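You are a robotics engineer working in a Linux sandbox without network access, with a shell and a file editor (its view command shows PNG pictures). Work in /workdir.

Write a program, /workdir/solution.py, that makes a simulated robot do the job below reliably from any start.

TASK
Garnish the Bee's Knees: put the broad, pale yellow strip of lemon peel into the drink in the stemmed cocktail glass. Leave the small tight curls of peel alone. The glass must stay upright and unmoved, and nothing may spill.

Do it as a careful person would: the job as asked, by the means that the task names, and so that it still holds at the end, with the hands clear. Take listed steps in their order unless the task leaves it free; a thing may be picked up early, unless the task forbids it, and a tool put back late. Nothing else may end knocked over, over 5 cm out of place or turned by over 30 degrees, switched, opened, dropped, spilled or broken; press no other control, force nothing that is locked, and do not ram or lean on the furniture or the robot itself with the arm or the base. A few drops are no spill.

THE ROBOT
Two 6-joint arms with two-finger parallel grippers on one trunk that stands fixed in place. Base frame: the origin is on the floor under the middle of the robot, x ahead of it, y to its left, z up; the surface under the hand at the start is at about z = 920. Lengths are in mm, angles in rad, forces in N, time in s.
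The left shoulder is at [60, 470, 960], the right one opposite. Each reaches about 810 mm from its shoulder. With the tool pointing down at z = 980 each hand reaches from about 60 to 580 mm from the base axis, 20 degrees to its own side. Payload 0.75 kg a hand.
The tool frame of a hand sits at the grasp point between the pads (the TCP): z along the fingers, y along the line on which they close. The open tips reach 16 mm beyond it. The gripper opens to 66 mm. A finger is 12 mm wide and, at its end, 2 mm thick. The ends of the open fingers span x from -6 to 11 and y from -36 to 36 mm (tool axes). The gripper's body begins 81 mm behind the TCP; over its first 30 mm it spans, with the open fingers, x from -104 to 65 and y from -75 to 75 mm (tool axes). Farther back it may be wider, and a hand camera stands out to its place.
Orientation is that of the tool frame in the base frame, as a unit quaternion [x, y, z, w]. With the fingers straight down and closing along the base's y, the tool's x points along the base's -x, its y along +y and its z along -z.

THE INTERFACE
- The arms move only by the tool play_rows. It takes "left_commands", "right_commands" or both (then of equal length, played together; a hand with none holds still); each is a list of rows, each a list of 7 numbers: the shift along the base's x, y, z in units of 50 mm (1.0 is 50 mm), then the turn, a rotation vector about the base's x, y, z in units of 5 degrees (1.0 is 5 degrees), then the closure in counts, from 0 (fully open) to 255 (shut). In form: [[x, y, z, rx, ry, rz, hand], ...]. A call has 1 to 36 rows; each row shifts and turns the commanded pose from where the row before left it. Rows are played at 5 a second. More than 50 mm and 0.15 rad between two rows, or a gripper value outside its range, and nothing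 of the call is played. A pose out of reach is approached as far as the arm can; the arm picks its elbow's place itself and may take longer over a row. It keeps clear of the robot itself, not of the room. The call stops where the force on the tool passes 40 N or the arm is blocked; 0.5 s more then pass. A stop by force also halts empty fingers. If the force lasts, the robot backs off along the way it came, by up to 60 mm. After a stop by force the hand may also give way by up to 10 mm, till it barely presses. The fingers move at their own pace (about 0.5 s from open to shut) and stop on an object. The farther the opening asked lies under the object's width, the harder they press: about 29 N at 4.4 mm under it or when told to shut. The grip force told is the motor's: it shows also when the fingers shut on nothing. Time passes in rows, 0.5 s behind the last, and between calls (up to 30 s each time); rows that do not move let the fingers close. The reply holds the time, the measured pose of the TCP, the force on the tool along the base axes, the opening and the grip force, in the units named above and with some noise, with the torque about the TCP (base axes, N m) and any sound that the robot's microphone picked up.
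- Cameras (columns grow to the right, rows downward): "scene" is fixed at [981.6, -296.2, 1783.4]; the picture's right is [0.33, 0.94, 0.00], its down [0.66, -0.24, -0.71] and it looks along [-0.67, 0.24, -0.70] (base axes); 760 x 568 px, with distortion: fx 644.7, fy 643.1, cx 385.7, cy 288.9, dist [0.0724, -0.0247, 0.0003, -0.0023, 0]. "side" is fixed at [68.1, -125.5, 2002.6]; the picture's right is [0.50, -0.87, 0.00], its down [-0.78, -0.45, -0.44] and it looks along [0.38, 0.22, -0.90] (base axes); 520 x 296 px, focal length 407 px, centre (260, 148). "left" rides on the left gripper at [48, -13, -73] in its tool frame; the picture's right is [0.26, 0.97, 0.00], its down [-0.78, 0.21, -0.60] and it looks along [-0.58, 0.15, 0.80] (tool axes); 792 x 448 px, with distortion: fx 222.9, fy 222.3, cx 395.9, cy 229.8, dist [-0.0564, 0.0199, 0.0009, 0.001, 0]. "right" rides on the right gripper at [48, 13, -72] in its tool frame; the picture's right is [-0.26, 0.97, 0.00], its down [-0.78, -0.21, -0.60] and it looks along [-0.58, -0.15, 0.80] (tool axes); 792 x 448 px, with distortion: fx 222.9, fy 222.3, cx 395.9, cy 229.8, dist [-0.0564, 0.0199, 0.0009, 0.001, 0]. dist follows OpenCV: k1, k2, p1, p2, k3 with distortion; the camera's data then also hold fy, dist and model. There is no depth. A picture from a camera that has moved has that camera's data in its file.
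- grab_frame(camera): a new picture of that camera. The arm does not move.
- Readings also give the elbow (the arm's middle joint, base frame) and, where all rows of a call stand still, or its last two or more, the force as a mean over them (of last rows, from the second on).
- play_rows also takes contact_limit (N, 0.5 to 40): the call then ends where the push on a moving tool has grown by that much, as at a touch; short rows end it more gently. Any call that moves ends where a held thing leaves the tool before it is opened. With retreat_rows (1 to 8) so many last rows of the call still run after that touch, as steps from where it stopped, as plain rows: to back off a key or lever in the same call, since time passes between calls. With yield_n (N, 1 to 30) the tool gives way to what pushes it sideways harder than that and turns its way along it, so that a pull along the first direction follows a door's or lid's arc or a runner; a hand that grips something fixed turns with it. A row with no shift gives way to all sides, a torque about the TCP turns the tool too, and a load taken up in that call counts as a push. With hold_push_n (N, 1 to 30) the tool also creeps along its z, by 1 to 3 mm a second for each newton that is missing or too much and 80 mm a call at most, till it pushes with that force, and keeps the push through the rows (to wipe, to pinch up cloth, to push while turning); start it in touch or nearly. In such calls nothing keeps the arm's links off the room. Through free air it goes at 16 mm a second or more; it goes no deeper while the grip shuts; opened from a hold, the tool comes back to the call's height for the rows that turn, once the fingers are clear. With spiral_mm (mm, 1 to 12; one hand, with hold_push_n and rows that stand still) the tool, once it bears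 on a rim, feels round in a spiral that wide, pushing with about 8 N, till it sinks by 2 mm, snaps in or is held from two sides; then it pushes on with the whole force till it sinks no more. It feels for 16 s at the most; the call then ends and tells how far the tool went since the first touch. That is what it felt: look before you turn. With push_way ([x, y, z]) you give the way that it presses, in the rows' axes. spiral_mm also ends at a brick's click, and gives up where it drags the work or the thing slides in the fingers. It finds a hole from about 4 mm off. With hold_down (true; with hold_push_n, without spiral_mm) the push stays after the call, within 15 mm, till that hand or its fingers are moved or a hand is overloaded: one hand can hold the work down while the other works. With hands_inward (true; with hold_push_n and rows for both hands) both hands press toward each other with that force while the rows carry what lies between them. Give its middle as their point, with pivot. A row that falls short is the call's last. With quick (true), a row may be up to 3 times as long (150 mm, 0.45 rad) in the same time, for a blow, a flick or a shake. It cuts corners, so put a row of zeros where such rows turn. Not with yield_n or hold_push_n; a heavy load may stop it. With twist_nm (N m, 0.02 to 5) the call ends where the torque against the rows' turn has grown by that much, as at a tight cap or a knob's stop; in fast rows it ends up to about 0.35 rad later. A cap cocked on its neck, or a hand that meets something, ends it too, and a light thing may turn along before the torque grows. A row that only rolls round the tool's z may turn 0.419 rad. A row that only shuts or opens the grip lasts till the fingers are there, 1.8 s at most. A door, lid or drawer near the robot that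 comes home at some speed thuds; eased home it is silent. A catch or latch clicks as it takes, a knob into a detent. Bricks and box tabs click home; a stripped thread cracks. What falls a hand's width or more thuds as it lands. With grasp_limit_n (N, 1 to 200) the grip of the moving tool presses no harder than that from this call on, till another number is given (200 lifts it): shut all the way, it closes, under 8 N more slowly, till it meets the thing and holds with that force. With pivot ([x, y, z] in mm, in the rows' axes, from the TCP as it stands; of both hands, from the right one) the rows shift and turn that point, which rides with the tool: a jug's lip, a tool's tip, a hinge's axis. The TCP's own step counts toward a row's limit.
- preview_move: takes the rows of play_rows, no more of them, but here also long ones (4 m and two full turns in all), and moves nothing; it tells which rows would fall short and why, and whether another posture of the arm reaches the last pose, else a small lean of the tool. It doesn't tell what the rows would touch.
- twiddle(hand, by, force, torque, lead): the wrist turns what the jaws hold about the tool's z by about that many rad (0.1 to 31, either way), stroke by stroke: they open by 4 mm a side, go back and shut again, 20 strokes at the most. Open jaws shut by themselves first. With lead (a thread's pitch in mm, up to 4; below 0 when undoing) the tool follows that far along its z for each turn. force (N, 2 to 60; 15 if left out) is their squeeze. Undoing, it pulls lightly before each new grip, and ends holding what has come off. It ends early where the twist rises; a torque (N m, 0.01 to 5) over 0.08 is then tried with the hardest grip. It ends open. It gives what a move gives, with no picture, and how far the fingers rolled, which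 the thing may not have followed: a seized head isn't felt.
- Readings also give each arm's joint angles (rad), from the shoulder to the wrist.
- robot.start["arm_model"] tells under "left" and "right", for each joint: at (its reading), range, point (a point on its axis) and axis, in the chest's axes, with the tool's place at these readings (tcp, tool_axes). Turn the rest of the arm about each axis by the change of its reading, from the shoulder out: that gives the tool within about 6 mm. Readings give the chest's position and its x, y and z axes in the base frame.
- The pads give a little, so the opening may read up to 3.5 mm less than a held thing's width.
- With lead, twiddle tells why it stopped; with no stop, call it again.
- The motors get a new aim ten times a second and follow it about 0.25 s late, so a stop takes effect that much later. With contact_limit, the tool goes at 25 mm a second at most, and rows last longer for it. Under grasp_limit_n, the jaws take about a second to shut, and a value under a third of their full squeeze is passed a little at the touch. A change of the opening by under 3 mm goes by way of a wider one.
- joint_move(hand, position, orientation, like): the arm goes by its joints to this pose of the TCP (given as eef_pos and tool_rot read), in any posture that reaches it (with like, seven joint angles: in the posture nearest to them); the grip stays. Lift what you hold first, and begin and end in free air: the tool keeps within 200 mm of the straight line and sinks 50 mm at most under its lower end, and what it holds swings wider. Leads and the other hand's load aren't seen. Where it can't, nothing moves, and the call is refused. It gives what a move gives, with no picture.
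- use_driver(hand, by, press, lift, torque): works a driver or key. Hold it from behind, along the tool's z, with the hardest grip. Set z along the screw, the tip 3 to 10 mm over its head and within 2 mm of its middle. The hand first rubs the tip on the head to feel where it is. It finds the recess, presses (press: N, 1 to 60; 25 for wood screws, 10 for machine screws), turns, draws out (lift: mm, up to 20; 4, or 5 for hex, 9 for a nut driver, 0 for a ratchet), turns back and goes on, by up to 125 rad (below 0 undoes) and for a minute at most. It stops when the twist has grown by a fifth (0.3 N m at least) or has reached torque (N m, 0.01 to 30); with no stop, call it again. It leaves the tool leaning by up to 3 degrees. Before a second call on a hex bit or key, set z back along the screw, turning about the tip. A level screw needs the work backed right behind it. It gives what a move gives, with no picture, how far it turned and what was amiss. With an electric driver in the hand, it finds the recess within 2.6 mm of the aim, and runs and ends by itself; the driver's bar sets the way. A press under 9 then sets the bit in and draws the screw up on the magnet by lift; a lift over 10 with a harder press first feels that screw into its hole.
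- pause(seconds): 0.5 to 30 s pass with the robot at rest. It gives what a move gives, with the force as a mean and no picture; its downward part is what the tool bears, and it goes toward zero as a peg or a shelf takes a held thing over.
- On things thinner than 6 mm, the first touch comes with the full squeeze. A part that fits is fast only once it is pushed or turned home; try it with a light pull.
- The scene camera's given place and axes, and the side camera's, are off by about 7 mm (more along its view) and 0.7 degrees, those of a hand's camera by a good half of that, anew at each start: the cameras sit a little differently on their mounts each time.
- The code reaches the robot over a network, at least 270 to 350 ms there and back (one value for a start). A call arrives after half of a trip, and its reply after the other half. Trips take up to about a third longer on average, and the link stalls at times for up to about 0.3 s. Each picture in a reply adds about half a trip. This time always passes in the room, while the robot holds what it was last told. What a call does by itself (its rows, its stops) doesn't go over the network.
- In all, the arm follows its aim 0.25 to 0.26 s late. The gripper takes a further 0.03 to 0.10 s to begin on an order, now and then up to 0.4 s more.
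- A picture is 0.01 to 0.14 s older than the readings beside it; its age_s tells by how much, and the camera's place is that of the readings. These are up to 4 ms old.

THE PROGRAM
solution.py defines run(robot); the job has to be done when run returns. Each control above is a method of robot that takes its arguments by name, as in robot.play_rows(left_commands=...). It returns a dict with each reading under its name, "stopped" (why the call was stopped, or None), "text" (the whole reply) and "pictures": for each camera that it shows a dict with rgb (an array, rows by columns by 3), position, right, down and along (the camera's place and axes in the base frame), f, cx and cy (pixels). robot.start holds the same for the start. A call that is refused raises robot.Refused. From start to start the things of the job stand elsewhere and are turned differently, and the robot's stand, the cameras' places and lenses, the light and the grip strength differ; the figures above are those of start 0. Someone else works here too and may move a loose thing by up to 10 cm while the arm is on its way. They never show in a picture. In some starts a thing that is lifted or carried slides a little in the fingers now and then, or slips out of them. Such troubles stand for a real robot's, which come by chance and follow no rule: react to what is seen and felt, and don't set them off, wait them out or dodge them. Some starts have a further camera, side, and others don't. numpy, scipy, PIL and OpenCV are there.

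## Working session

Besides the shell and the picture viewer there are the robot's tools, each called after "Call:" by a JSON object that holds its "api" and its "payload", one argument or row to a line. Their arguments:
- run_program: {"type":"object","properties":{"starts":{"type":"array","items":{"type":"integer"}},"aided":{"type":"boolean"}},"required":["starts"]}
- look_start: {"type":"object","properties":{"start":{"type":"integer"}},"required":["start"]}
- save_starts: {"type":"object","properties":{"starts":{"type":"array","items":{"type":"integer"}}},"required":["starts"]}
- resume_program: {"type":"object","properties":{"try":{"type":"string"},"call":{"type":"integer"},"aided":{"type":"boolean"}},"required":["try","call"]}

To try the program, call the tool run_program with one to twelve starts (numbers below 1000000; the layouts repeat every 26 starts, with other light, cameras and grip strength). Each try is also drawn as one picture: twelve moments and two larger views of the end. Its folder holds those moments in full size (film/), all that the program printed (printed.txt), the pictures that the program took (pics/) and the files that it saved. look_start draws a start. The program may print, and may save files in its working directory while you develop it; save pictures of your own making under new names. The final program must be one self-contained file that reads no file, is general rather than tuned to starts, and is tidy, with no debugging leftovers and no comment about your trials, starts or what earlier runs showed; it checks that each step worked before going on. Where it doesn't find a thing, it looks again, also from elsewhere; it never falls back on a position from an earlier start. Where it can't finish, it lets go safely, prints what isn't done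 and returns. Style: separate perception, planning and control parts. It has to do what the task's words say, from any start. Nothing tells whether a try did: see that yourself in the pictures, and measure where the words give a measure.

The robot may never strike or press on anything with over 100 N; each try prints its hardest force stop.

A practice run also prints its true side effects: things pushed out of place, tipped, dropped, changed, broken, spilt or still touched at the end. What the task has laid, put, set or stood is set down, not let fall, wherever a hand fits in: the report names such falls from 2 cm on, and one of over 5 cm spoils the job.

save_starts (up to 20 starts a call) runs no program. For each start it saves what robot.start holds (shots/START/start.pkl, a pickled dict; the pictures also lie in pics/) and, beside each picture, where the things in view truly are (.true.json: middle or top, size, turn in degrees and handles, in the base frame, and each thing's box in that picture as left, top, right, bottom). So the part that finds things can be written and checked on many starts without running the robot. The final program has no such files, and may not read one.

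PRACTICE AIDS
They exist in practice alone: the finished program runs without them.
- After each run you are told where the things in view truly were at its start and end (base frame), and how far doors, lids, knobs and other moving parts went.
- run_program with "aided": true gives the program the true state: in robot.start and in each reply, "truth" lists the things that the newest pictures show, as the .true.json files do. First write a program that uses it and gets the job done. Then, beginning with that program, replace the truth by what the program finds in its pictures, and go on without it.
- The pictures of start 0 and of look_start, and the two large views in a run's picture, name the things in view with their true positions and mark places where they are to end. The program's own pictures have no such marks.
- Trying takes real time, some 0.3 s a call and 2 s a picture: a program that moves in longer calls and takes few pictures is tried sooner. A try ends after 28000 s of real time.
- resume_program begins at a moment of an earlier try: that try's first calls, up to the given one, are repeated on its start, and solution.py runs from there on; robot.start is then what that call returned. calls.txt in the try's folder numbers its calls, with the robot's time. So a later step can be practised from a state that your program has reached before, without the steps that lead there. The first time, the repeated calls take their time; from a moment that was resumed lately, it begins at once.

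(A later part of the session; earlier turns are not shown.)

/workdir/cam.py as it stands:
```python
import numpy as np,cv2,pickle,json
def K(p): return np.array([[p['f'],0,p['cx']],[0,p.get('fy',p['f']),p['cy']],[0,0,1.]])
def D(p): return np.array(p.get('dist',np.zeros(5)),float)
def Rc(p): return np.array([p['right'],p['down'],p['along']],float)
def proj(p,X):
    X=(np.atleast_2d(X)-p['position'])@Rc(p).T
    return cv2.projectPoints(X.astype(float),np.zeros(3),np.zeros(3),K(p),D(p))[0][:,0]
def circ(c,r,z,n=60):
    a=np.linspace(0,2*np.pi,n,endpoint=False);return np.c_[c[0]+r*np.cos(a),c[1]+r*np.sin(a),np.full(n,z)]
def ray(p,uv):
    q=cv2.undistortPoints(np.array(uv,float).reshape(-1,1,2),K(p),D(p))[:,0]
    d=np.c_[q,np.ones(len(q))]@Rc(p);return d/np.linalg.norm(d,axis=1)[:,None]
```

View /workdir/v/a.png

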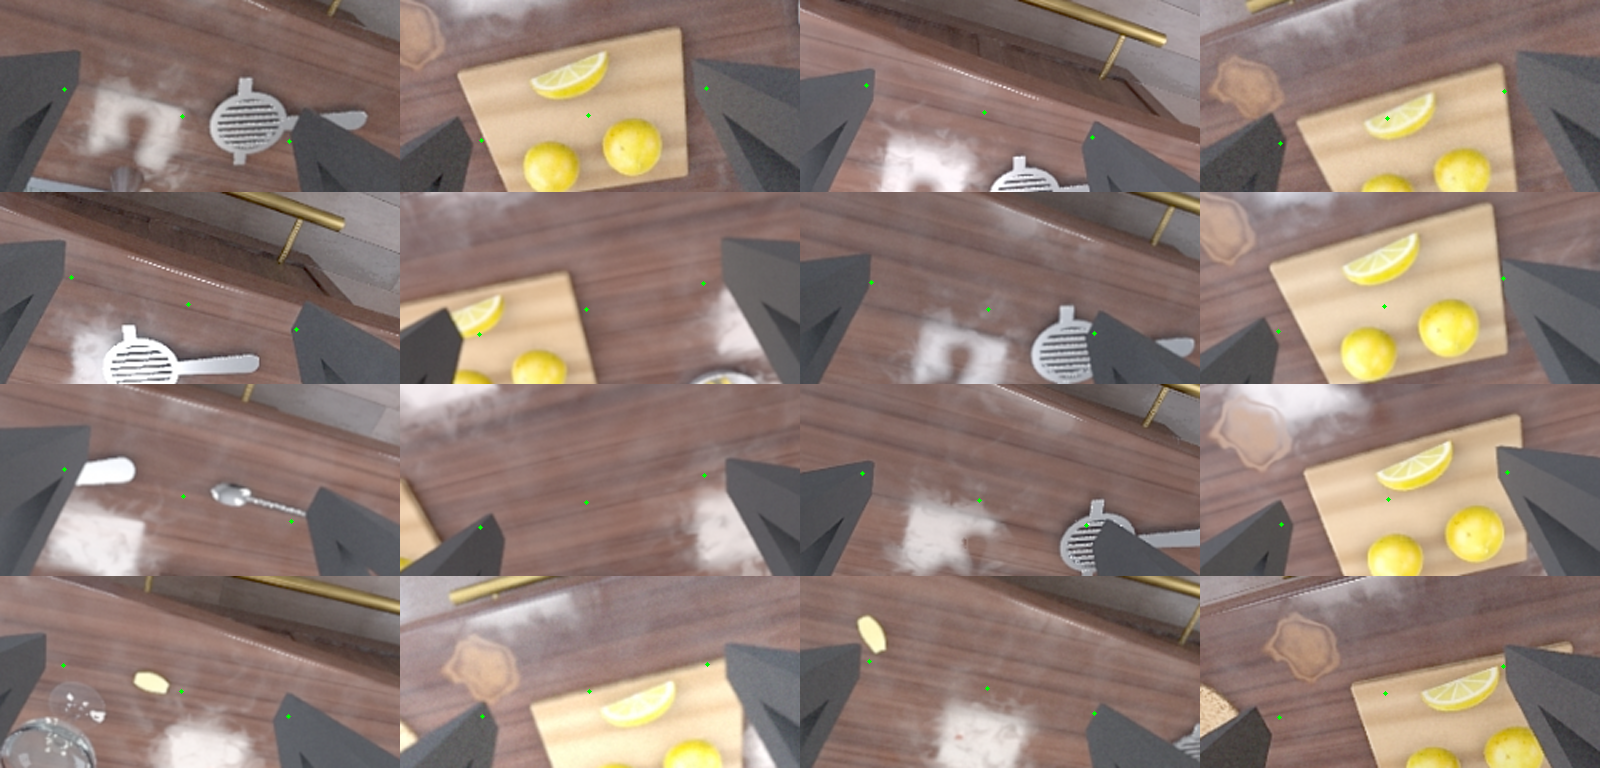

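```bash
cd /workdir; cat > grid.py <<'E'
import cv2,numpy as np
def crop(im,x0,y0,w,h,z,g=.55,step=20):
    c=cv2.resize(cv2.pow(im[y0:y0+h,x0:x0+w]/255.,g)*255,None,fx=z,fy=z,interpolation=cv2.INTER_CUBIC).clip(0,255).astype(np.uint8)
    for x in range(-(-x0//step)*step,x0+w,step):
        X=int((x-x0+.5)*z);cv2.putText(c,str(x),(X-10,10),0,.35,(0,255,255),1)
        for y in range(-(-y0//step)*step,y0+h,step):
            Y=int((y-y0+.5)*z);c[Y-1:Y+1,X-1:X+1]=(0,255,255)
    for y in range(-(-y0//step)*step,y0+h,step):cv2.putText(c,str(y),(0,int((y-y0+.5)*z)+3),0,.35,(0,255,255),1)
    return c
E
python - <<'E'
import sys;sys.path.insert(0,'/workdir')
from grid import *
P='/workdir/runs/002_start0/pics/'
a=[crop(cv2.imread(P+f),150,140,500,200,3) for f in('023_left.png','012_left.png')]
cv2.imwrite('/workdir/v/a.png',np.vstack(a))
E
```

```text
(no output)
```

View /workdir/v/a.png

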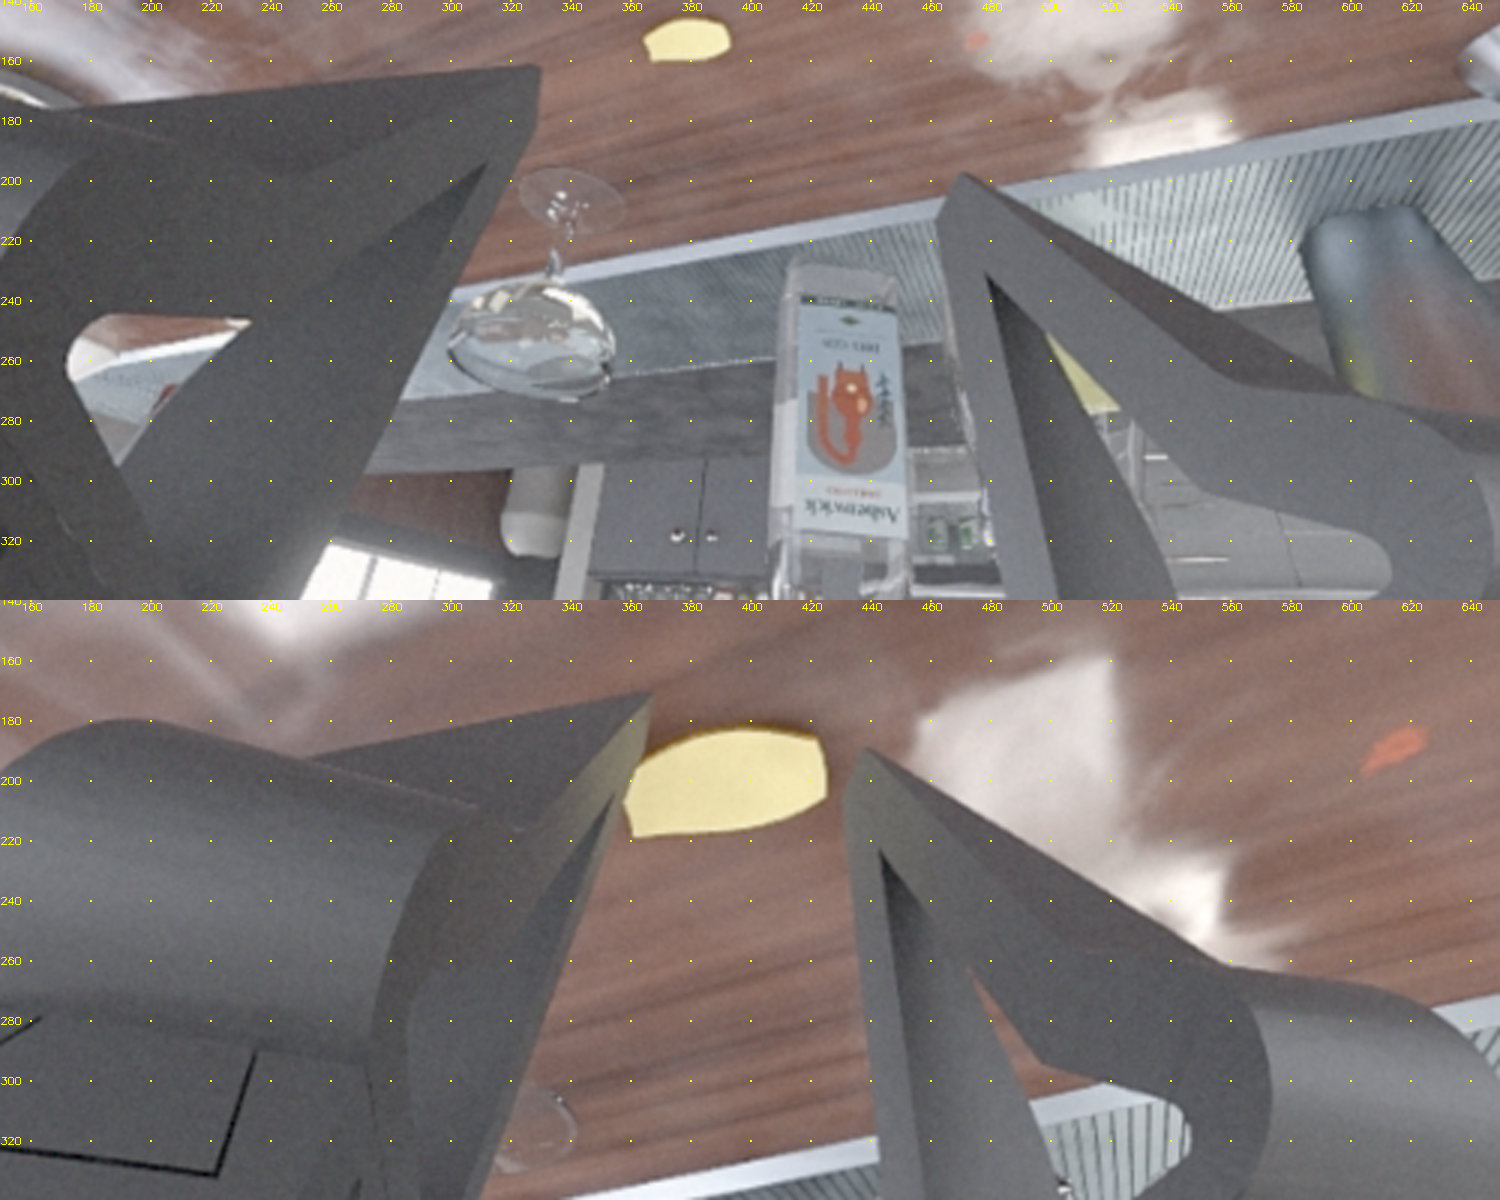

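```bash
cd /workdir; cat > fing.py <<'E'
import sys
from cam import *
from scipy.optimize import least_squares
from scipy.spatial.transform import Rotation as Rot
d=pickle.load(open('shots/0/start.pkl','rb'));p=dict(d['pictures']['left'])
R=Rot.from_quat(d['left_tool_rot']).as_matrix();M=Rc(p)@R
p.update(position=np.zeros(3),right=M[0],down=M[1],along=M[2])
def tri(obs):
    f=lambda X:np.concatenate([proj(p,X+[0,s*w/2,0]+np.array([0,s*0,0]))[0]-uv for s,w,uv in obs])
    r=least_squares(f,[-45,10,80.]);return r.x.round(1),r.fun.round(1)
print('A',tri([(-1,66,(329.5,162)),(1,66,(471,197)),(-1,33,(367,171)),(1,33,(438,189))]))
print('A-',tri([(-1,66,(329.5,162)),(-1,33,(367,171))]))
print('A+',tri([(1,66,(471,197)),(1,33,(438,189))]))
print('B',tri([(-1,66,(328,182)),(1,66,(462,212)),(1,33,(430.5,205))]))
print('hole',tri([(-1,66,(312,193)),(1,66,(478,230)),(-1,33,(355,204)),(1,33,(443,222))]))
E
python fing.py
```

```text
A (array([-39.1,  14. ,  92.9]), array([-0.2,  0. , -0.2,  0.1,  0.2,  0.2,  0.2, -0.3]))
A- (array([-39.5,  13.9,  94. ]), array([ 0., -0., -0.,  0.]))
A+ (array([-38.9,  13.7,  92.3]), array([-0. ,  0.2,  0. , -0.2]))
B (array([-48.8,  14. ,  94.1]), array([ 0.1, -0.7, -0.3,  0.6,  0.2,  0.2]))
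hole (array([-43.1,  13.1,  71.3]), array([-0.7,  0.1,  1. ,  0.7,  1.8, -0.8, -2.1,  0.1]))
```

```bash
cd /workdir; cat >> fing.py <<'E'
def line(P0,z,obs):
    def f(v):
        X=np.array([v[0],v[1],z]);o=[]
        for s,w,uv in obs:
            def W(Q): return np.array([Q[0],14+s*(w/2+Q[1]),Q[2]])
            n=np.cross(W(P0),W(X));n/=np.linalg.norm(n);o.append(223*n@ray(p,uv)[0])
        return o
    r=least_squares(f,[-40,0.]);return r.x.round(1),r.fun.round(1)
print('outer',line(np.array([-39.1,0.8,92.9]),53.5,[(-1,66,(200,173)),(1,66,(553,242)),(-1,33,(255,191.5)),(1,33,(540,250))]))
print('inner',line(np.array([-48.8,0,94.1]),53.5,[(-1,66,(259,321)),(1,66,(484,338)),(-1,33,(316,336)),(1,33,(442,330))]))
E
python fing.py
cat > mount.py <<'E'
from cam import *
from scipy.spatial.transform import Rotation as Rot
from scipy.ndimage import map_coordinates
import time
def model(w,edges):
    P=[];Q=[]
    for s in(-1,1):
        for a,b,n in edges:
            a=np.array(a,float);b=np.array(b,float)
            t=np.linspace(.1,.9,n)[:,None]
            X=a+t*(b-a);Y=X+.01*(b-a)
            for Z,L in((X,P),(Y,Q)):
                Z=Z.copy();Z[:,1]=s*(w/2+Z[:,1]);L.append(Z)
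    return np.vstack(P),np.vstack(Q)
def fit(p,R,t,w,edges):
    M=Rc(p)@R;q=dict(p,position=np.zeros(3),right=M[0],down=M[1],along=M[2])
    c0=R.T@(p['position']-t)
    P,Q=model(w,edges)
    d=proj(q,Q-c0)-proj(q,P-c0);n=np.c_[-d[:,1],d[:,0]];n/=np.linalg.norm(n,axis=1)[:,None]
    im=np.sqrt(p['rgb'].astype(np.float32)+4)
    best=c0
    for sig,span,step in((2,12,1.5),(1,2,.4)):
        g=cv2.GaussianBlur(im,(0,0),sig);gx=cv2.Sobel(g,-1,1,0)/8*sig;gy=cv2.Sobel(g,-1,0,1)/8*sig
        a=np.arange(-span,span+.01,step);C=best+np.stack(np.meshgrid(a,a,a),-1).reshape(-1,3)
        uv=proj(q,(P[None]-C[:,None]).reshape(-1,3)).reshape(len(C),-1,2).astype(np.float32)
        G=cv2.remap(gx,uv,None,cv2.INTER_LINEAR)*n[None,:,:1]+cv2.remap(gy,uv,None,cv2.INTER_LINEAR)*n[None,:,1:]
        e=np.linalg.norm(G,axis=2);sc=(e/(e+.6)).mean(1);best=C[sc.argmax()]
    return best,c0,sc.max(),uv[sc.argmax()]
E
```

```text
A (array([-39.1,  14. ,  92.9]), array([-0.2,  0. , -0.2,  0.1,  0.2,  0.2,  0.2, -0.3]))
A- (array([-39.5,  13.9,  94. ]), array([ 0., -0., -0.,  0.]))
A+ (array([-38.9,  13.7,  92.3]), array([-0. ,  0.2,  0. , -0.2]))
B (array([-48.8,  14. ,  94.1]), array([ 0.1, -0.7, -0.3,  0.6,  0.2,  0.2]))
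hole (array([-43.1,  13.1,  71.3]), array([-0.7,  0.1,  1. ,  0.7,  1.8, -0.8, -2.1,  0.1]))
outer (array([-31.8,  19.2]), array([ 0.1, -0.1, -0. ,  0.2]))
inner (array([-62.6,   3. ]), array([ 1.6,  0.8, -0.9,  0.1]))
```

```bash
cd /workdir; cat > t_mount.py <<'E'
from mount import *
A=(4.9,.3,15.6);B=(-4.8,0,16.4)
E=[((4.9,.8,15.4),(12.2,19.2,-24),14),(A,B,6),(B,(-18.6,3,-24),14)]
ims=[];o=[]
for s in range(13):
    d=pickle.load(open(f'/workdir/shots/{s}/start.pkl','rb'))
    for h in('left','right'):
        p=d['pictures'][h];t=np.array(d[h+'_eef_pos']);R=Rot.from_quat(d[h+'_tool_rot']).as_matrix()
        t0=time.time();c,c0,sc,uv=fit(p,R,t,66,E);print(s,h,(c-c0).round(1),round(sc,2),round(time.time()-t0,2));o.append(c-c0)
        im=cv2.resize(cv2.pow(p['rgb'][130:330,180:620,::-1]/255.,.6)*255,None,fx=.9,fy=.9,interpolation=cv2.INTER_CUBIC).clip(0,255).astype(np.uint8)
        for u in uv: cv2.circle(im,(int((u[0]-179.5)*.9),int((u[1]-129.5)*.9)),1,(0,255,0),-1)
        ims.append(im)
print(np.mean(o,0),np.std(o,0))
cv2.imwrite('/workdir/v/a.png',np.vstack([np.hstack(ims[i:i+4]) for i in range(0,24,4)]))
E
python t_mount.py
```

```text
0 left [-4.5 -1.9 -6.4] 0.62 0.28
0 right [-4.5  3.4 -1.5] 0.55 0.12
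1 left [ 1.9 -1.1 -6. ] 0.63 0.13
1 right [-6.4 -3.   1.2] 0.59 0.14
2 left [-5.6  1.9  0.3] 0.61 0.13
2 right [-12.   -1.9  12. ] 0.68 0.14
3 left [-2.2  1.1 -2.7] 0.62 0.14
3 right [-1.9  0.7  1.2] 0.62 0.14
4 left [-7.1 -4.9 -4.6] 0.61 0.14
4 right [ 0.8 -5.6 -0.1] 0.69 0.16
5 left [-0.8 -3.   2.3] 0.63 0.15
5 right [ 0.4  0.4 -9.1] 0.68 0.14
6 left [-3.7  4.5  1. ] 0.63 0.14
6 right [-1.5 -4.1  1.9] 0.68 0.14
7 left [-1.1  1.9  2.6] 0.59 0.18
7 right [-4.5  0.7  6.4] 0.68 0.14
8 left [-7.5  0.   0. ] 0.59 0.14
8 right [-11.2  -1.9   5.5] 0.64 0.15
9 left [-7.5  2.6  1.5] 0.59 0.14
9 right [-8.6 -1.9 -0.4] 0.72 0.13
10 left [-4.5  0.  -6. ] 0.57 0.14
10 right [-5.6 -0.4  4.5] 0.63 0.14
11 left [-8.6 -3.   4.4] 0.6 0.14
11 right [-8.6 -4.9 -2.7] 0.66 0.14
12 left [-1.1 -3.  -3.8] 0.58 0.14
12 right [-8.6 -3.4 11.6] 0.68 0.15
[-4.78846154 -1.03076923  0.50384615] [3.66147584 2.63172497 5.01163882]
```

View /workdir/v/a.png

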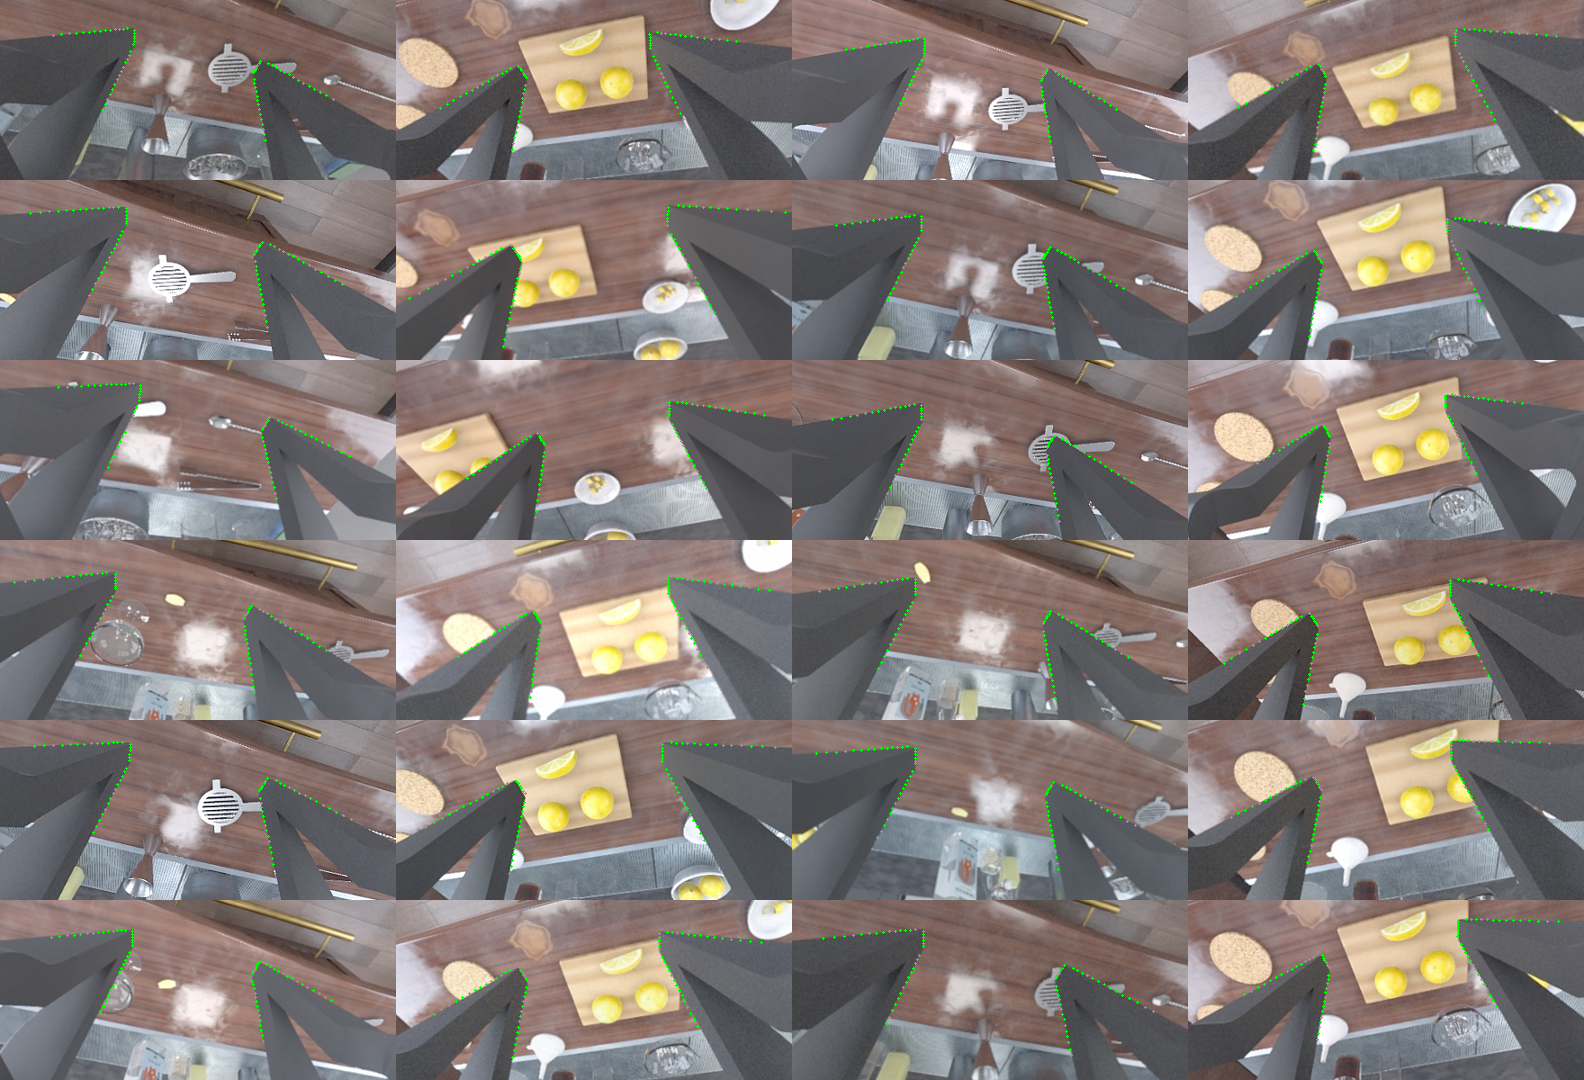

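```bash
cd /workdir; cat > lib1.py <<'E'
import numpy as np, pickle, cv2
from scipy.spatial.transform import Rotation as Rot
SH={'left':np.array([60,470,960.]),'right':np.array([60,-470,960.])}
TIP=np.array([4.5,0,16.])
def K(p): return np.array([[p['f'],0,p['cx']],[0,p.get('fy',p['f']),p['cy']],[0,0,1.]])
def D(p): return np.array(p.get('dist',np.zeros(5)),float)
def Rc(p): return np.array([p['right'],p['down'],p['along']],float)
def proj(p,X):
    X=(np.atleast_2d(X)-p['position'])@Rc(p).T
    return cv2.projectPoints(X.astype(float),np.zeros(3),np.zeros(3),K(p),D(p))[0][:,0]
def ray(p,uv):
    q=cv2.undistortPoints(np.array(uv,float).reshape(-1,1,2),K(p),D(p))[:,0]
    d=np.c_[q,np.ones(len(q))]@Rc(p);return d/np.linalg.norm(d,axis=1)[:,None]
def model(w):
    A=(9.4,.3,15.6);B=(-.3,0,16.4)
    edges=[((9.4,.8,15.4),(16.7,19.2,-24),14),(A,B,6),(B,(-14.1,3,-24),14)]
    P=[];Q=[]
    for s in(-1,1):
        for a,b,n in edges:
            a=np.array(a,float);b=np.array(b,float)
            t=np.linspace(.1,.9,n)[:,None]
            X=a+t*(b-a);Y=X+.01*(b-a)
            for Z,L in((X,P),(Y,Q)):
                Z=Z.copy();Z[:,1]=s*(w/2+Z[:,1]);L.append(Z)
    return np.vstack(P),np.vstack(Q)
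def fit_mount(p,R,t,w=66):
    M=Rc(p)@R;q=dict(p,position=np.zeros(3),right=M[0],down=M[1],along=M[2])
    c0=R.T@(p['position']-t)
    P,Q=model(w)
    d=proj(q,Q-c0)-proj(q,P-c0);n=np.c_[-d[:,1],d[:,0]];n/=np.linalg.norm(n,axis=1)[:,None]
    im=np.sqrt(p['rgb'].astype(np.float32)+4)
    best=c0
    for sig,span,step in((2,15,1.5),(1,2,.4)):
        g=cv2.GaussianBlur(im,(0,0),sig);gx=cv2.Sobel(g,-1,1,0)/8*sig;gy=cv2.Sobel(g,-1,0,1)/8*sig
        a=np.arange(-span,span+.01,step);C=best+np.stack(np.meshgrid(a,a,a),-1).reshape(-1,3)
        uv=proj(q,(P[None]-C[:,None]).reshape(-1,3)).reshape(len(C),-1,2).astype(np.float32)
        G=cv2.remap(gx,uv,None,cv2.INTER_LINEAR)*n[None,:,:1]+cv2.remap(gy,uv,None,cv2.INTER_LINEAR)*n[None,:,1:]
        e=np.linalg.norm(G,axis=2);sc=(e/(e+.6)).mean(1);best=C[sc.argmax()]
    return best-c0
def frame(az,tilt):
    return (Rot.from_euler('z',az)*Rot.from_euler('y',-tilt)).as_matrix()@np.diag([-1.,1,-1])
LOG=[]
class Arm:
    def __init__(s,robot,h):
        s.r=robot;s.h=h;s.last=robot.start;s.g=0
        t,R=s.tcp();s.dm=fit_mount(robot.start['pictures'][h],R,t)
    def tcp(s):
        return np.array(s.last[s.h+'_eef_pos']),Rot.from_quat(s.last[s.h+'_tool_rot']).as_matrix()
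    def pose(s):
        t,R=s.tcp();return t+R@TIP,R
    def rows(s,rows,tag='',**kw):
        s.last=s.r.play_rows(**{s.h+'_commands':[[float(x) for x in r] for r in rows]},**kw)
        L=s.last;h=s.h
        print(tag,'tip',s.pose()[0].round(1),L['stopped'],'F',L[h+'_ft_force'],'w',L[h+'_width'],L[h+'_grip_force'],'t',L['time_s'],[l for l in L['text'].split('\n') if not l.startswith(('left_','right_','time','chest')) and 'joints allow' not in l])
    def go(s,p,R,g=None,step=30,hold=1,n_it=1,**kw):
        if g is not None:s.g=g
        for it in range(n_it):
            t,Q=s.tcp();d=np.array(p)-R@TIP-t; w=Rot.from_matrix(R@Q.T).as_rotvec()
            n=max(1,int(np.ceil(max(np.linalg.norm(d)/step,np.linalg.norm(w)/.12))))
            s.rows([[*(d/n/50),*(np.degrees(w)/n/5),s.g]]*n+[[0]*6+[s.g]]*hold,'go',**kw)
            q,Q=s.pose()
            print('    err',np.round(q-p,1),np.round(np.degrees(Rot.from_matrix(Q@R.T).as_rotvec()),1))
            if np.linalg.norm(q-p)<1.5:break
    def snap(s,c=None,tag=''):
        c=c or s.h
        r=s.r.grab_frame(camera=c);p=dict(r['pictures'][c])
        if c==s.h: p['position']=p['position']+s.tcp()[1]@s.dm
        s.truth={t['name']:t for t in r.get('truth',[])}
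        LOG.append(dict(cam=c,p=p,tip=s.pose(),truth=s.truth,q=s.last[s.h+'_joint angles'],tag=tag,w=s.last[s.h+'_width']));return p
def peel(p,X):
    im=p['rgb'].astype(float);y=np.minimum(im[...,0],im[...,1])-im[...,2]
    m=((y>30)&(im[...,1]>110)).astype(np.uint8)
    n,lab,st,cen=cv2.connectedComponentsWithStats(m)
    u=proj(p,X)[0];k=min((i for i in range(1,n) if st[i,4]>40),key=lambda i:np.linalg.norm(cen[i]-u))
    c=cv2.findContours((lab==k).astype(np.uint8),cv2.RETR_EXTERNAL,cv2.CHAIN_APPROX_NONE)[0][0][:,0].astype(float)
    d=ray(p,c);g=(d[:,:2]/-d[:,2:]*100).astype(np.float32);M=cv2.moments(g)
    cxy=np.array([M['m10'],M['m01']])/M['m00'];C=np.array([[M['mu20'],M['mu11']],[M['mu11'],M['mu02']]])/M['m00']
    return cxy,M['m00'],.5*np.arctan2(2*C[0,1],C[0,0]-C[1,1]),np.sqrt(np.linalg.eigvalsh(C))
E
cat > exp1.py <<'E'
def run(robot):
  try:
    T={t['name']:t for t in robot.start['truth']}
    P=np.array(T['broad lemon twist']['centre']);G=np.array(T['cocktail glass']['centre'])
    h='left';a=Arm(robot,h)
    az=np.arctan2(*(P-SH[h])[1::-1]);u=np.array([np.cos(az),np.sin(az),0]);v=np.array([-u[1],u[0],0]);z=np.array([0,0,1.])
    R=frame(az,.25)
    a.go(P+160*z-60*u,R)
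    for du,dv,dz in((-40,0,130),(-20,50,90),(-20,-40,90),(-70,0,60),(0,0,60)):
        a.go(P+du*u+dv*v+dz*z,R,n_it=2);p=a.snap(tag='grid');c,A,al,sd=peel(p,P)
        print('peel',c,A,np.degrees(al),sd*(p['position'][2]-924)/100)
    cands=[al+k*np.pi/2 for k in range(4)];k=max(range(4),key=lambda k:np.cos(cands[k]-az));print('option',k)
    R=frame(cands[k],.25)
    X=P.copy()
    for dz in (55,30,15):
        a.go(X+dz*z,R,n_it=2,g=0 if k%2 else 90);p=a.snap(tag='appr');c,A,al,sd=peel(p,X)
        s=np.sqrt(650/A);X=p['position']+s*np.r_[c,-100];print('X',X,np.degrees(al),sd*s)
    a.go(X+8*z,R,n_it=3)
    a.rows([[0]*6+[a.g]]*8,'push',hold_push_n=2,push_way=[0,0,-1]);p=a.snap(tag='touch')
    a.rows([[0]*6+[a.g]]*8,'push',hold_push_n=2,push_way=[0,0,-1]);p=a.snap(tag='touch')
    a.g=255;a.rows([[0]*6+[255]]*6,'shut',grasp_limit_n=6);a.snap(tag='shut')
    a.go(a.pose()[0]+50*z,R,step=15);a.snap(tag='lift');print(a.truth.get('broad lemon twist'))
    a.go(a.pose()[0]+130*z-40*u,R);a.snap(tag='lift');a.snap('scene');print(a.truth.get('broad lemon twist'))
    az=np.arctan2(*(G-SH[h])[1::-1]);u=np.array([np.cos(az),np.sin(az),0]);R=frame(az,.7)
    G[2]=1038
    for du,dz in((-70,70),(-30,50),(0,35)):
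        a.go(G+du*u+dz*z,R,n_it=2);a.snap(tag='glass')
    a.snap('scene');a.snap('side');print(a.truth.get('broad lemon twist'))
  finally:
    pickle.dump(LOG,open('log.pkl','wb'))
E
cat lib1.py exp1.py > solution.py
```

```text
(no output)
```

Call:
{"api": "run_program", "payload": {
  "starts": [0,1],
  "aided": true
}}

```text
start 0: the program ran to its end; ended at 68 s after 49 calls; force stops 0; side effects: none; picture: runs/003_start0/film.png
truly, at the start (base frame, mm): broad lemon twist middle [439.0, 142.0, 924.0], turned -101.0 degrees; cocktail glass middle [528.0, 13.0, 979.0], turned -171.0 degrees; lemon wedge middle [373.0, -498.0, 940.0]; lemon half middle [455.0, -455.0, 951.0], turned -90.0 degrees; cutting board middle [430.0, -500.0, 926.0], turned -90.0 degrees; lemon half middle [465.0, -540.0, 951.0], turned -50.0 degrees; cocktail strainer middle [425.0, 630.0, 925.0], turned 110.0 degrees; lemon twist middle [316.0, -264.0, 932.0], turned -79.0 degrees; lemon twist middle [348.0, -267.0, 932.0], turned -90.0 degrees; lemon twist middle [332.0, -252.0, 932.0], turned -89.0 degrees; garnish dish middle [347.0, -260.0, 929.0], turned -90.0 degrees; jigger middle [565.0, 485.0, 978.0], turned -90.0 degrees; lemon middle [557.0, -294.0, 953.0]; lemon middle [534.0, -245.0, 951.0]; lemon dish middle [542.0, -270.0, 939.0], turned -90.0 degrees; coaster middle [360.0, -780.0, 923.0], turned -85.0 degrees
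truly, at the end (base frame, mm): broad lemon twist middle [442.0, 148.0, 924.0], turned -109.0 degrees; cocktail glass middle [528.0, 13.0, 979.0], turned -171.0 degrees; gin bottle middle [670.0, 145.0, 1072.0], turned -120.0 degrees; lemon wedge middle [373.0, -498.0, 940.0]; gin bottle cap middle [670.0, 145.0, 1218.0], turned -120.0 degrees; lemon half middle [455.0, -455.0, 951.0], turned -90.0 degrees; cutting board middle [430.0, -500.0, 926.0], turned -90.0 degrees; lemon half middle [465.0, -540.0, 951.0], turned -50.0 degrees; lemon middle [534.0, -245.0, 951.0]; honey syrup bottle lever middle [691.0, 253.0, 1072.0], turned to 25.0 degrees (shut 0.0, open 135.0); lemon twist middle [316.0, -264.0, 932.0], turned -79.0 degrees; lemon twist middle [348.0, -267.0, 932.0], turned -90.0 degrees; honey syrup bottle bail middle [684.0, 263.0, 1050.0], turned to 160.2 degrees (shut 0.0, open 170.0); lemon twist middle [332.0, -252.0, 932.0], turned -89.0 degrees; honey syrup bottle middle [698.0, 242.0, 1014.0], turned -103.0 degrees; garnish dish middle [347.0, -260.0, 929.0], turned -90.0 degrees
truly, parts that move: honey syrup bottle stopper turns from 0 (shut) to 180 (open) degrees: -63.8 at the start, -63.8 to -63.8 on the way, -63.8 at the end; honey syrup bottle bail turns from 0 (shut) to 170 (open) degrees: 160.2 at the start, 160.2 to 160.2 on the way, 160.2 at the end; honey syrup bottle lever turns from 0 (shut) to 135 (open) degrees: 25 at the start, 25 to 25 on the way, 25 at the end; lemon juice bottle stopper turns from 0 (shut) to 180 (open) degrees: -157.3 at the start, -157.3 to -157.3 on the way, -157.3 at the end; lemon juice bottle bail turns from 0 (shut) to 170 (open) degrees: 168.1 at the start, 168.1 to 168.1 on the way, 168.1 at the end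; lemon juice bottle lever turns from 0 (shut) to 135 (open) degrees: 24.3 at the start, 24.3 to 24.3 on the way, 24.3 at the end
5336033 [ 5.20326408 10.01436621]
go tip [433.4 158.5 941.2] None F [13.3, -13.3, 1.4] w 66.0 0.0 t 27.4 []
    err [ -2.2  -0.1 -11.3] [1.  1.2 0.1]
go tip [435.5 158.8 947.2] None F [1.4, -2.0, -7.4] w 66.0 0.0 t 28.7 []
    err [-0.1  0.2 -5.3] [0.3 0.4 0. ]
X [439.28181477 157.61825436 919.17958921] 78.68891494047192 [ 5.14432259 10.16078201]
go tip [440.6 155.7 945.4] None F [8.4, -7.8, 3.3] w 66.0 0.1 t 30.6 []
    err [ 1.3 -1.9 11.2] [-1.  -1.  -0.2]
go tip [440.7 157.7 942.4] None F [1.7, -2.9, 4.9] w 66.0 0.0 t 31.9 []
    err [1.4 0.1 8.2] [-0.9 -1.   0. ]
X [440.1122029  157.47747527 919.18939604] 79.03418281773709 [ 5.13276485 10.18628591]
go tip [440.1 158.7 928.3] None F [0.9, -0.3, 6.1] w 66.0 0.1 t 33.8 []
    err [-0.   1.3  1.1] [ 0.1 -0.   0. ]
go tip [440.  157.8 927. ] None F [0.7, -1.4, 6.2] w 66.0 0.1 t 35.1 []
    err [-0.1  0.4 -0.2] [-0.2  0.1 -0. ]
push tip [439.7 157.6 918.7] None F [3.2, -3.9, 10.6] w 66.0 0.1 t 37.8 []
push tip [439.7 157.6 918.6] None F [3.2, -4.7, 12.0] w 66.0 0.2 t 41.1 []
shut tip [441.5 161.  918.3] None F [-2.4, 4.1, 5.6] w 34.8 4.7 t 48.7 []
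go tip [438.9 159.6 946.3] None F [0.6, 1.1, -7.6] w 18.4 0.2 t 51.2 []
    err [ -2.6  -1.4 -22. ] [1.4 2.1 0. ]
{'name': 'broad lemon twist', 'centre': [442.0, 148.0, 924.0], 'size': [30.0, 22.0, 27.0], 'yaw': -109.0, 'tilt': 38, 'foot_top_z': [904.0, 944.0]}
go tip [ 414.6  181.8 1080.9] None F [1.1, 0.4, -7.7] w 0.0 22.5 t 53.9 []
    err [ 6.  -3.9  4.6] [-0.2 -0.1  0.1]
{'name': 'broad lemon twist', 'centre': [442.0, 148.0, 924.0], 'size': [30.0, 22.0, 27.0], 'yaw': -109.0, 'tilt': 38, 'foot_top_z': [904.0, 944.0]}
go tip [ 472.4   61.5 1118.4] None F [-13.9, 11.9, -7.7] w 0.0 22.4 t 57.4 []
    err [-5.6 -0.4 10.4] [-1.3  0.  -0.6]
go tip [ 477.7   60.2 1109.9] None F [-6.5, 5.6, -1.1] w 0.0 22.2 t 58.8 []
    err [-0.3 -1.8  1.9] [-0.5 -0.3 -0.3]
go tip [ 505.6   34.6 1084.1] None F [-16.8, 16.4, -10.1] w 0.0 23.3 t 61.0 []
    err [-0.9  0.7 -3.9] [ 0.2  0.3 -0.1]
go tip [ 507.9   36.4 1087.4] None F [-14.5, 13.5, -8.1] w 0.0 22.7 t 62.4 []
    err [ 1.3  2.4 -0.6] [ 0.3  0.1 -0.1]
go tip [ 531.1   14.  1074.5] None F [-9.2, 10.0, -3.3] w 0.0 22.7 t 64.5 []
    err [3.1 1.  1.5] [-0.  -0.1  0.4]
go tip [ 530.2   13.  1072.9] None F [6.2, -5.2, 7.3] w 0.0 22.5 t 65.8 []
    err [ 2.2  0.  -0.1] [-0.  -0.1  0.4]
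{'name': 'broad lemon twist', 'centre': [442.0, 148.0, 924.0], 'size': [30.0, 22.0, 27.0], 'yaw': -109.0, 'tilt': 38, 'foot_top_z': [904.0, 944.0]}

start 1: the program ran to its end; ended at 64 s after 50 calls; force stops 0; side effects: cocktail twist is still touched; picture: runs/003_start1/film.png
truly, at the start (base frame, mm): broad lemon twist middle [471.0, 139.0, 924.0], turned -79.0 degrees; cocktail glass middle [518.0, -14.0, 979.0], turned -170.0 degrees; lemon wedge middle [423.0, -498.0, 940.0]; cutting board middle [480.0, -500.0, 926.0], turned -90.0 degrees; lemon half middle [505.0, -455.0, 951.0], turned -90.0 degrees; lemon half middle [515.0, -540.0, 951.0], turned -50.0 degrees; cocktail strainer middle [475.0, 630.0, 925.0], turned 110.0 degrees; jigger middle [615.0, 485.0, 978.0], turned -90.0 degrees; lemon twist middle [394.0, -152.0, 932.0], turned -79.0 degrees; coaster middle [410.0, -780.0, 923.0], turned -85.0 degrees; lemon twist middle [426.0, -155.0, 932.0], turned -90.0 degrees; lemon twist middle [410.0, -140.0, 932.0], turned -89.0 degrees; garnish dish middle [425.0, -148.0, 929.0], turned -90.0 degrees; small funnel middle [615.0, -710.0, 964.0], turned -90.0 degrees
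truly, at the end (base frame, mm): broad lemon twist middle [525.0, -17.0, 1057.0], turned -44.0 degrees; cocktail glass middle [518.0, -14.0, 979.0], turned -170.0 degrees; lemon middle [612.0, -133.0, 951.0]; lemon twist middle [410.0, -140.0, 932.0], turned -89.0 degrees; garnish dish middle [425.0, -148.0, 929.0], turned -90.0 degrees; lemon twist middle [426.0, -155.0, 932.0], turned -90.0 degrees; lemon dish middle [620.0, -158.0, 939.0], turned -90.0 degrees; lemon twist middle [394.0, -152.0, 932.0], turned -79.0 degrees; lemon middle [635.0, -182.0, 953.0]; lemon wedge middle [423.0, -498.0, 940.0]; gin bottle middle [720.0, 145.0, 1072.0], turned -120.0 degrees; cutting board middle [480.0, -500.0, 926.0], turned -90.0 degrees; lemon half middle [505.0, -455.0, 951.0], turned -90.0 degrees; gin bottle cap middle [720.0, 145.0, 1218.0], turned -120.0 degrees; lemon half middle [515.0, -540.0, 951.0], turned -50.0 degrees; honey syrup bottle middle [748.0, 242.0, 1014.0], turned -103.0 degrees
truly, parts that move: lemon juice bottle bail turns from 0 (shut) to 170 (open) degrees: 168.1 at the start, 168.1 to 168.1 on the way, 168.1 at the end; lemon juice bottle lever turns from 0 (shut) to 135 (open) degrees: 24.3 at the start, 24.3 to 24.3 on the way, 24.3 at the end; honey syrup bottle stopper turns from 0 (shut) to 180 (open) degrees: -63.8 at the start, -63.8 to -63.8 on the way, -63.8 at the end; honey syrup bottle bail turns from 0 (shut) to 170 (open) degrees: 160.2 at the start, 160.2 to 160.2 on the way, 160.2 at the end; honey syrup bottle lever turns from 0 (shut) to 135 (open) degrees: 25 at the start, 25 to 25 on the way, 25 at the end; lemon juice bottle stopper turns from 0 (shut) to 180 (open) degrees: -157.3 at the start, -157.3 to -157.3 on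 the way, -157.3 at the end
  3.1] [-0.   0.1 -0.2]
go tip [469.6 139.6 961. ] None F [10.3, -6.7, 5.9] w 43.0 0.0 t 27.6 []
    err [ 0.7  0.8 -4. ] [ 0.2  0.5 -0. ]
X [468.56520407 140.07077928 934.66074685] -79.15400893861042 [ 5.11346396 10.1912828 ]
go tip [468.9 139.9 947.8] None F [12.9, -7.6, 5.7] w 43.0 0.1 t 29.5 []
    err [ 0.4 -0.1 -1.9] [0.2 0.2 0.2]
go tip [468.8 139.9 946.4] None F [11.8, -8.4, 4.4] w 43.0 0.1 t 30.8 []
    err [ 0.2 -0.1 -3.3] [ 0.2  0.2 -0.1]
X [468.99313442 140.41880972 933.76785193] -78.9742987062489 [ 5.08792994 10.25175561]
go tip [468.4 140.5 937.7] None F [17.6, -11.4, 3.0] w 43.0 0.1 t 32.6 []
    err [-0.6  0.1 -4.1] [0.3 0.2 0.1]
go tip [468.  140.3 937.9] None F [19.9, -14.3, 2.8] w 43.0 0.0 t 34.0 []
    err [-1.  -0.2 -3.9] [ 0.2  0.  -0.3]
go tip [467.1 140.8 938.3] None F [3.2, -3.9, -7.9] w 43.0 0.1 t 35.2 []
    err [-1.9  0.4 -3.5] [-0.   0.4 -0.1]
push tip [468.8 140.2 934.3] None F [16.4, -11.2, 3.6] w 43.0 0.1 t 37.7 []
push tip [468.8 141.2 924.5] None F [14.0, -10.4, 8.9] w 42.8 0.1 t 40.7 []
shut tip [467.6 141.3 924.7] None F [-0.8, 1.3, 0.2] w 21.2 8.0 t 45.4 []
go tip [467.  140.6 969.4] None F [-12.4, 8.1, -8.2] w 21.2 7.5 t 47.8 []
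    err [-0.6 -0.7 -5.3] [0.1 0.6 0. ]
{'name': 'broad lemon twist', 'centre': [469.0, 139.0, 969.0], 'size': [30.0, 22.0, 27.0], 'yaw': -78.0, 'tilt': 39, 'foot_top_z': [949.0, 989.0]}
go tip [ 441.2  161.9 1094.2] None F [-0.4, 0.7, -9.0] w 21.2 7.8 t 50.6 []
    err [ 5.3 -3.8 -5.2] [ 0.8  1.2 -0.2]
{'name': 'broad lemon twist', 'centre': [444.0, 161.0, 1095.0], 'size': [30.0, 22.0, 27.0], 'yaw': -77.0, 'tilt': 39, 'foot_top_z': [1075.0, 1115.0]}
go tip [ 468.1   39.7 1114.2] None F [1.5, -0.3, 1.3] w 21.2 7.5 t 54.4 []
    err [-1.8  2.9  6.2] [ 1.2 -1.7  1. ]
go tip [ 466.7   36.1 1115.5] None F [-4.0, 3.3, -0.3] w 21.2 7.4 t 55.7 []
    err [-3.2 -0.8  7.5] [-0.7 -0.6  0.4]
go tip [ 497.4    9.  1085.6] None F [-20.3, 20.1, -12.3] w 21.2 7.5 t 57.8 []
    err [ 0.   1.2 -2.4] [-0.4  0.  -0.2]
go tip [ 500.2    9.3 1088. ] None F [-20.0, 21.9, -13.8] w 21.2 7.8 t 59.1 []
    err [2.8 1.5 0. ] [0.3 0.2 0.3]
go tip [ 517.8  -14.3 1070.2] None F [-19.1, 21.8, -11.3] w 21.2 7.4 t 61.1 []
    err [-0.2 -0.3 -2.8] [ 0.6  0.4 -0. ]
go tip [ 520.5  -17.5 1061.5] None F [18.1, -17.9, 9.2] w 21.2 7.6 t 62.3 []
    err [  2.5  -3.5 -11.5] [0.5 0.4 0.1]
{'name': 'broad lemon twist', 'centre': [525.0, -17.0, 1057.0], 'size': [30.0, 22.0, 27.0], 'yaw': -44.0, 'tilt': 12, 'foot_top_z': [1041.0, 1074.0]}
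```

```bash
cd /workdir; cat > showlog.py <<'E'
import sys,pickle,cv2,numpy as np
ims=[]
for a in sys.argv[1:]:
    r,tags=a.split(':')
    for e in pickle.load(open(f'runs/{r}/log.pkl','rb')):
        if e['tag'] in tags.split(',') and e['cam'] in('left','right'):
            im=cv2.resize(e['p']['rgb'][100:280,270:530,::-1],None,fx=1.5,fy=1.5,interpolation=cv2.INTER_CUBIC)
            cv2.putText(im,r+' '+e['tag'],(4,14),0,.45,(0,255,0),1);ims.append(im)
while len(ims)%4: ims.append(ims[0]*0)
cv2.imwrite('v/a.png',np.vstack([np.hstack(ims[i:i+4]) for i in range(0,len(ims),4)]))
E
python showlog.py 003_start0:touch,shut 003_start1:touch,shut,lift,glass; grep -h -A1 '^go' runs/003_start0/printed.txt | head -30 | cut -c1-110; grep -h -E '^(peel|X)' runs/003_start*/printed.txt
```

```text
go tip [ 392.2  184.2 1082.8] None F [-10.2, 9.1, -7.1] w 66.0 0.1 t 3.6 []
    err [-1.5  2.9 -1.2] [0.2 0.4 0.4]
go tip [ 410.4  166.9 1057.1] None F [0.4, 0.6, 4.2] w 66.0 0.1 t 5.1 []
    err [ 1.7 -1.2  3.1] [-0.5 -0.5 -0.1]
go tip [ 410.7  166.9 1054.3] None F [0.5, 1.5, 2.8] w 66.0 0.0 t 6.4 []
    err [ 1.9 -1.2  0.3] [-0.1 -0.2 -0.3]
--
go tip [ 454.9  190.3 1012.2] None F [-0.7, -0.9, 5.0] w 66.0 0.1 t 8.7 []
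    err [-1.7 -2.6 -1.8] [ 0.3  0.1 -0.3]
go tip [ 456.7  192.9 1011.7] None F [-0.3, -1.3, 2.5] w 66.0 0.2 t 10.1 []
    err [ 0.1 -0.  -2.3] [0.  0.2 0. ]
--
go tip [ 396.   128.2 1010.9] None F [-7.8, 8.6, -6.5] w 66.0 0.1 t 12.6 []
    err [-1.7  3.3 -3.1] [0.7 0.7 0.1]
go tip [ 396.1  126.6 1011.7] None F [-6.3, 6.8, -4.2] w 66.0 0.1 t 13.9 []
    err [-1.6  1.7 -2.3] [0.4 0.3 0.1]
--
go tip [386.1 184.6 978.8] None F [11.6, -11.0, 2.9] w 66.0 0.1 t 16.3 []
    err [ 0.  -3.2 -5.2] [ 0.4  0.1 -0.2]
go tip [387.7 187.6 985.1] None F [9.4, -9.5, 0.0] w 66.0 0.0 t 17.6 []
    err [ 1.6 -0.2  1.1] [-0.6 -0.2 -0.3]
--
go tip [436.4 143.6 990.8] None F [-12.0, 10.1, -4.9] w 66.0 0.1 t 19.9 []
    err [-2.6  1.6  6.8] [-1.  -0.8  0.1]
go tip [439.4 142.5 984.6] None F [-12.4, 10.7, -4.8] w 66.0 0.1 t 21.2 []
    err [0.4 0.5 0.6] [ 0.  -0.   0.1]
--
go tip [440.2 142.8 979.6] None F [-11.2, 12.6, -5.2] w 66.0 0.0 t 23.9 []
    err [1.2 0.8 0.6] [ 0.8 -0.2  0.1]
go tip [439.3 139.8 979.5] None F [-2.6, 1.2, 2.6] w 66.0 0.1 t 25.3 []
peel [ 35.518973   -19.36798197] 139.64410303711338 76.399340292244 [5.04507617 9.85815881]
peel [ 19.19889967 -41.23604175] 233.57900040367895 77.1375988091812 [ 5.22910918 10.24267846]
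peel [55.25415218  0.27244935] 218.1598047223988 77.0525229576297 [5.11584267 9.86122814]
peel [ 69.97073416 -43.28531278] 286.5898986580287 77.14445793430575 [4.81135946 9.64620733]
peel [ 38.73927858 -12.6574835 ] 318.49605661914813 77.73653639078465 [5.14361187 9.94043831]
X [435.53515293 158.54871514 922.51064235] 79.15680725336033 [ 5.20326408 10.01436621]
X [439.28181477 157.61825436 919.17958921] 78.68891494047192 [ 5.14432259 10.16078201]
X [440.1122029  157.47747527 919.18939604] 79.03418281773709 [ 5.13276485 10.18628591]
peel [ 44.03515547 -33.86172415] 170.43178222415736 -79.051092772861 [ 5.61668542 10.74191015]
peel [ 27.97702778 -57.09099622] 280.8222967263391 -79.34288427567745 [ 5.64976411 11.15236431]
peel [ 60.56558695 -14.1612948 ] 263.191304724216 -78.50390182696947 [ 5.56921081 10.45491431]
peel [ 86.98838944 -65.38097647] 430.7285103269096 -77.1154704752 [ 5.74131261 11.37080856]
peel [ 43.84972564 -29.52475498] 383.6151462252292 -78.64329534810271 [ 5.63671608 10.75283209]
X [468.93261749 138.78200595 935.0162892 ] -79.3125165312132 [ 5.13552949 10.15331891]
X [468.56520407 140.07077928 934.66074685] -79.15400893861042 [ 5.11346396 10.1912828 ]
X [468.99313442 140.41880972 933.76785193] -78.9742987062489 [ 5.08792994 10.25175561]
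```

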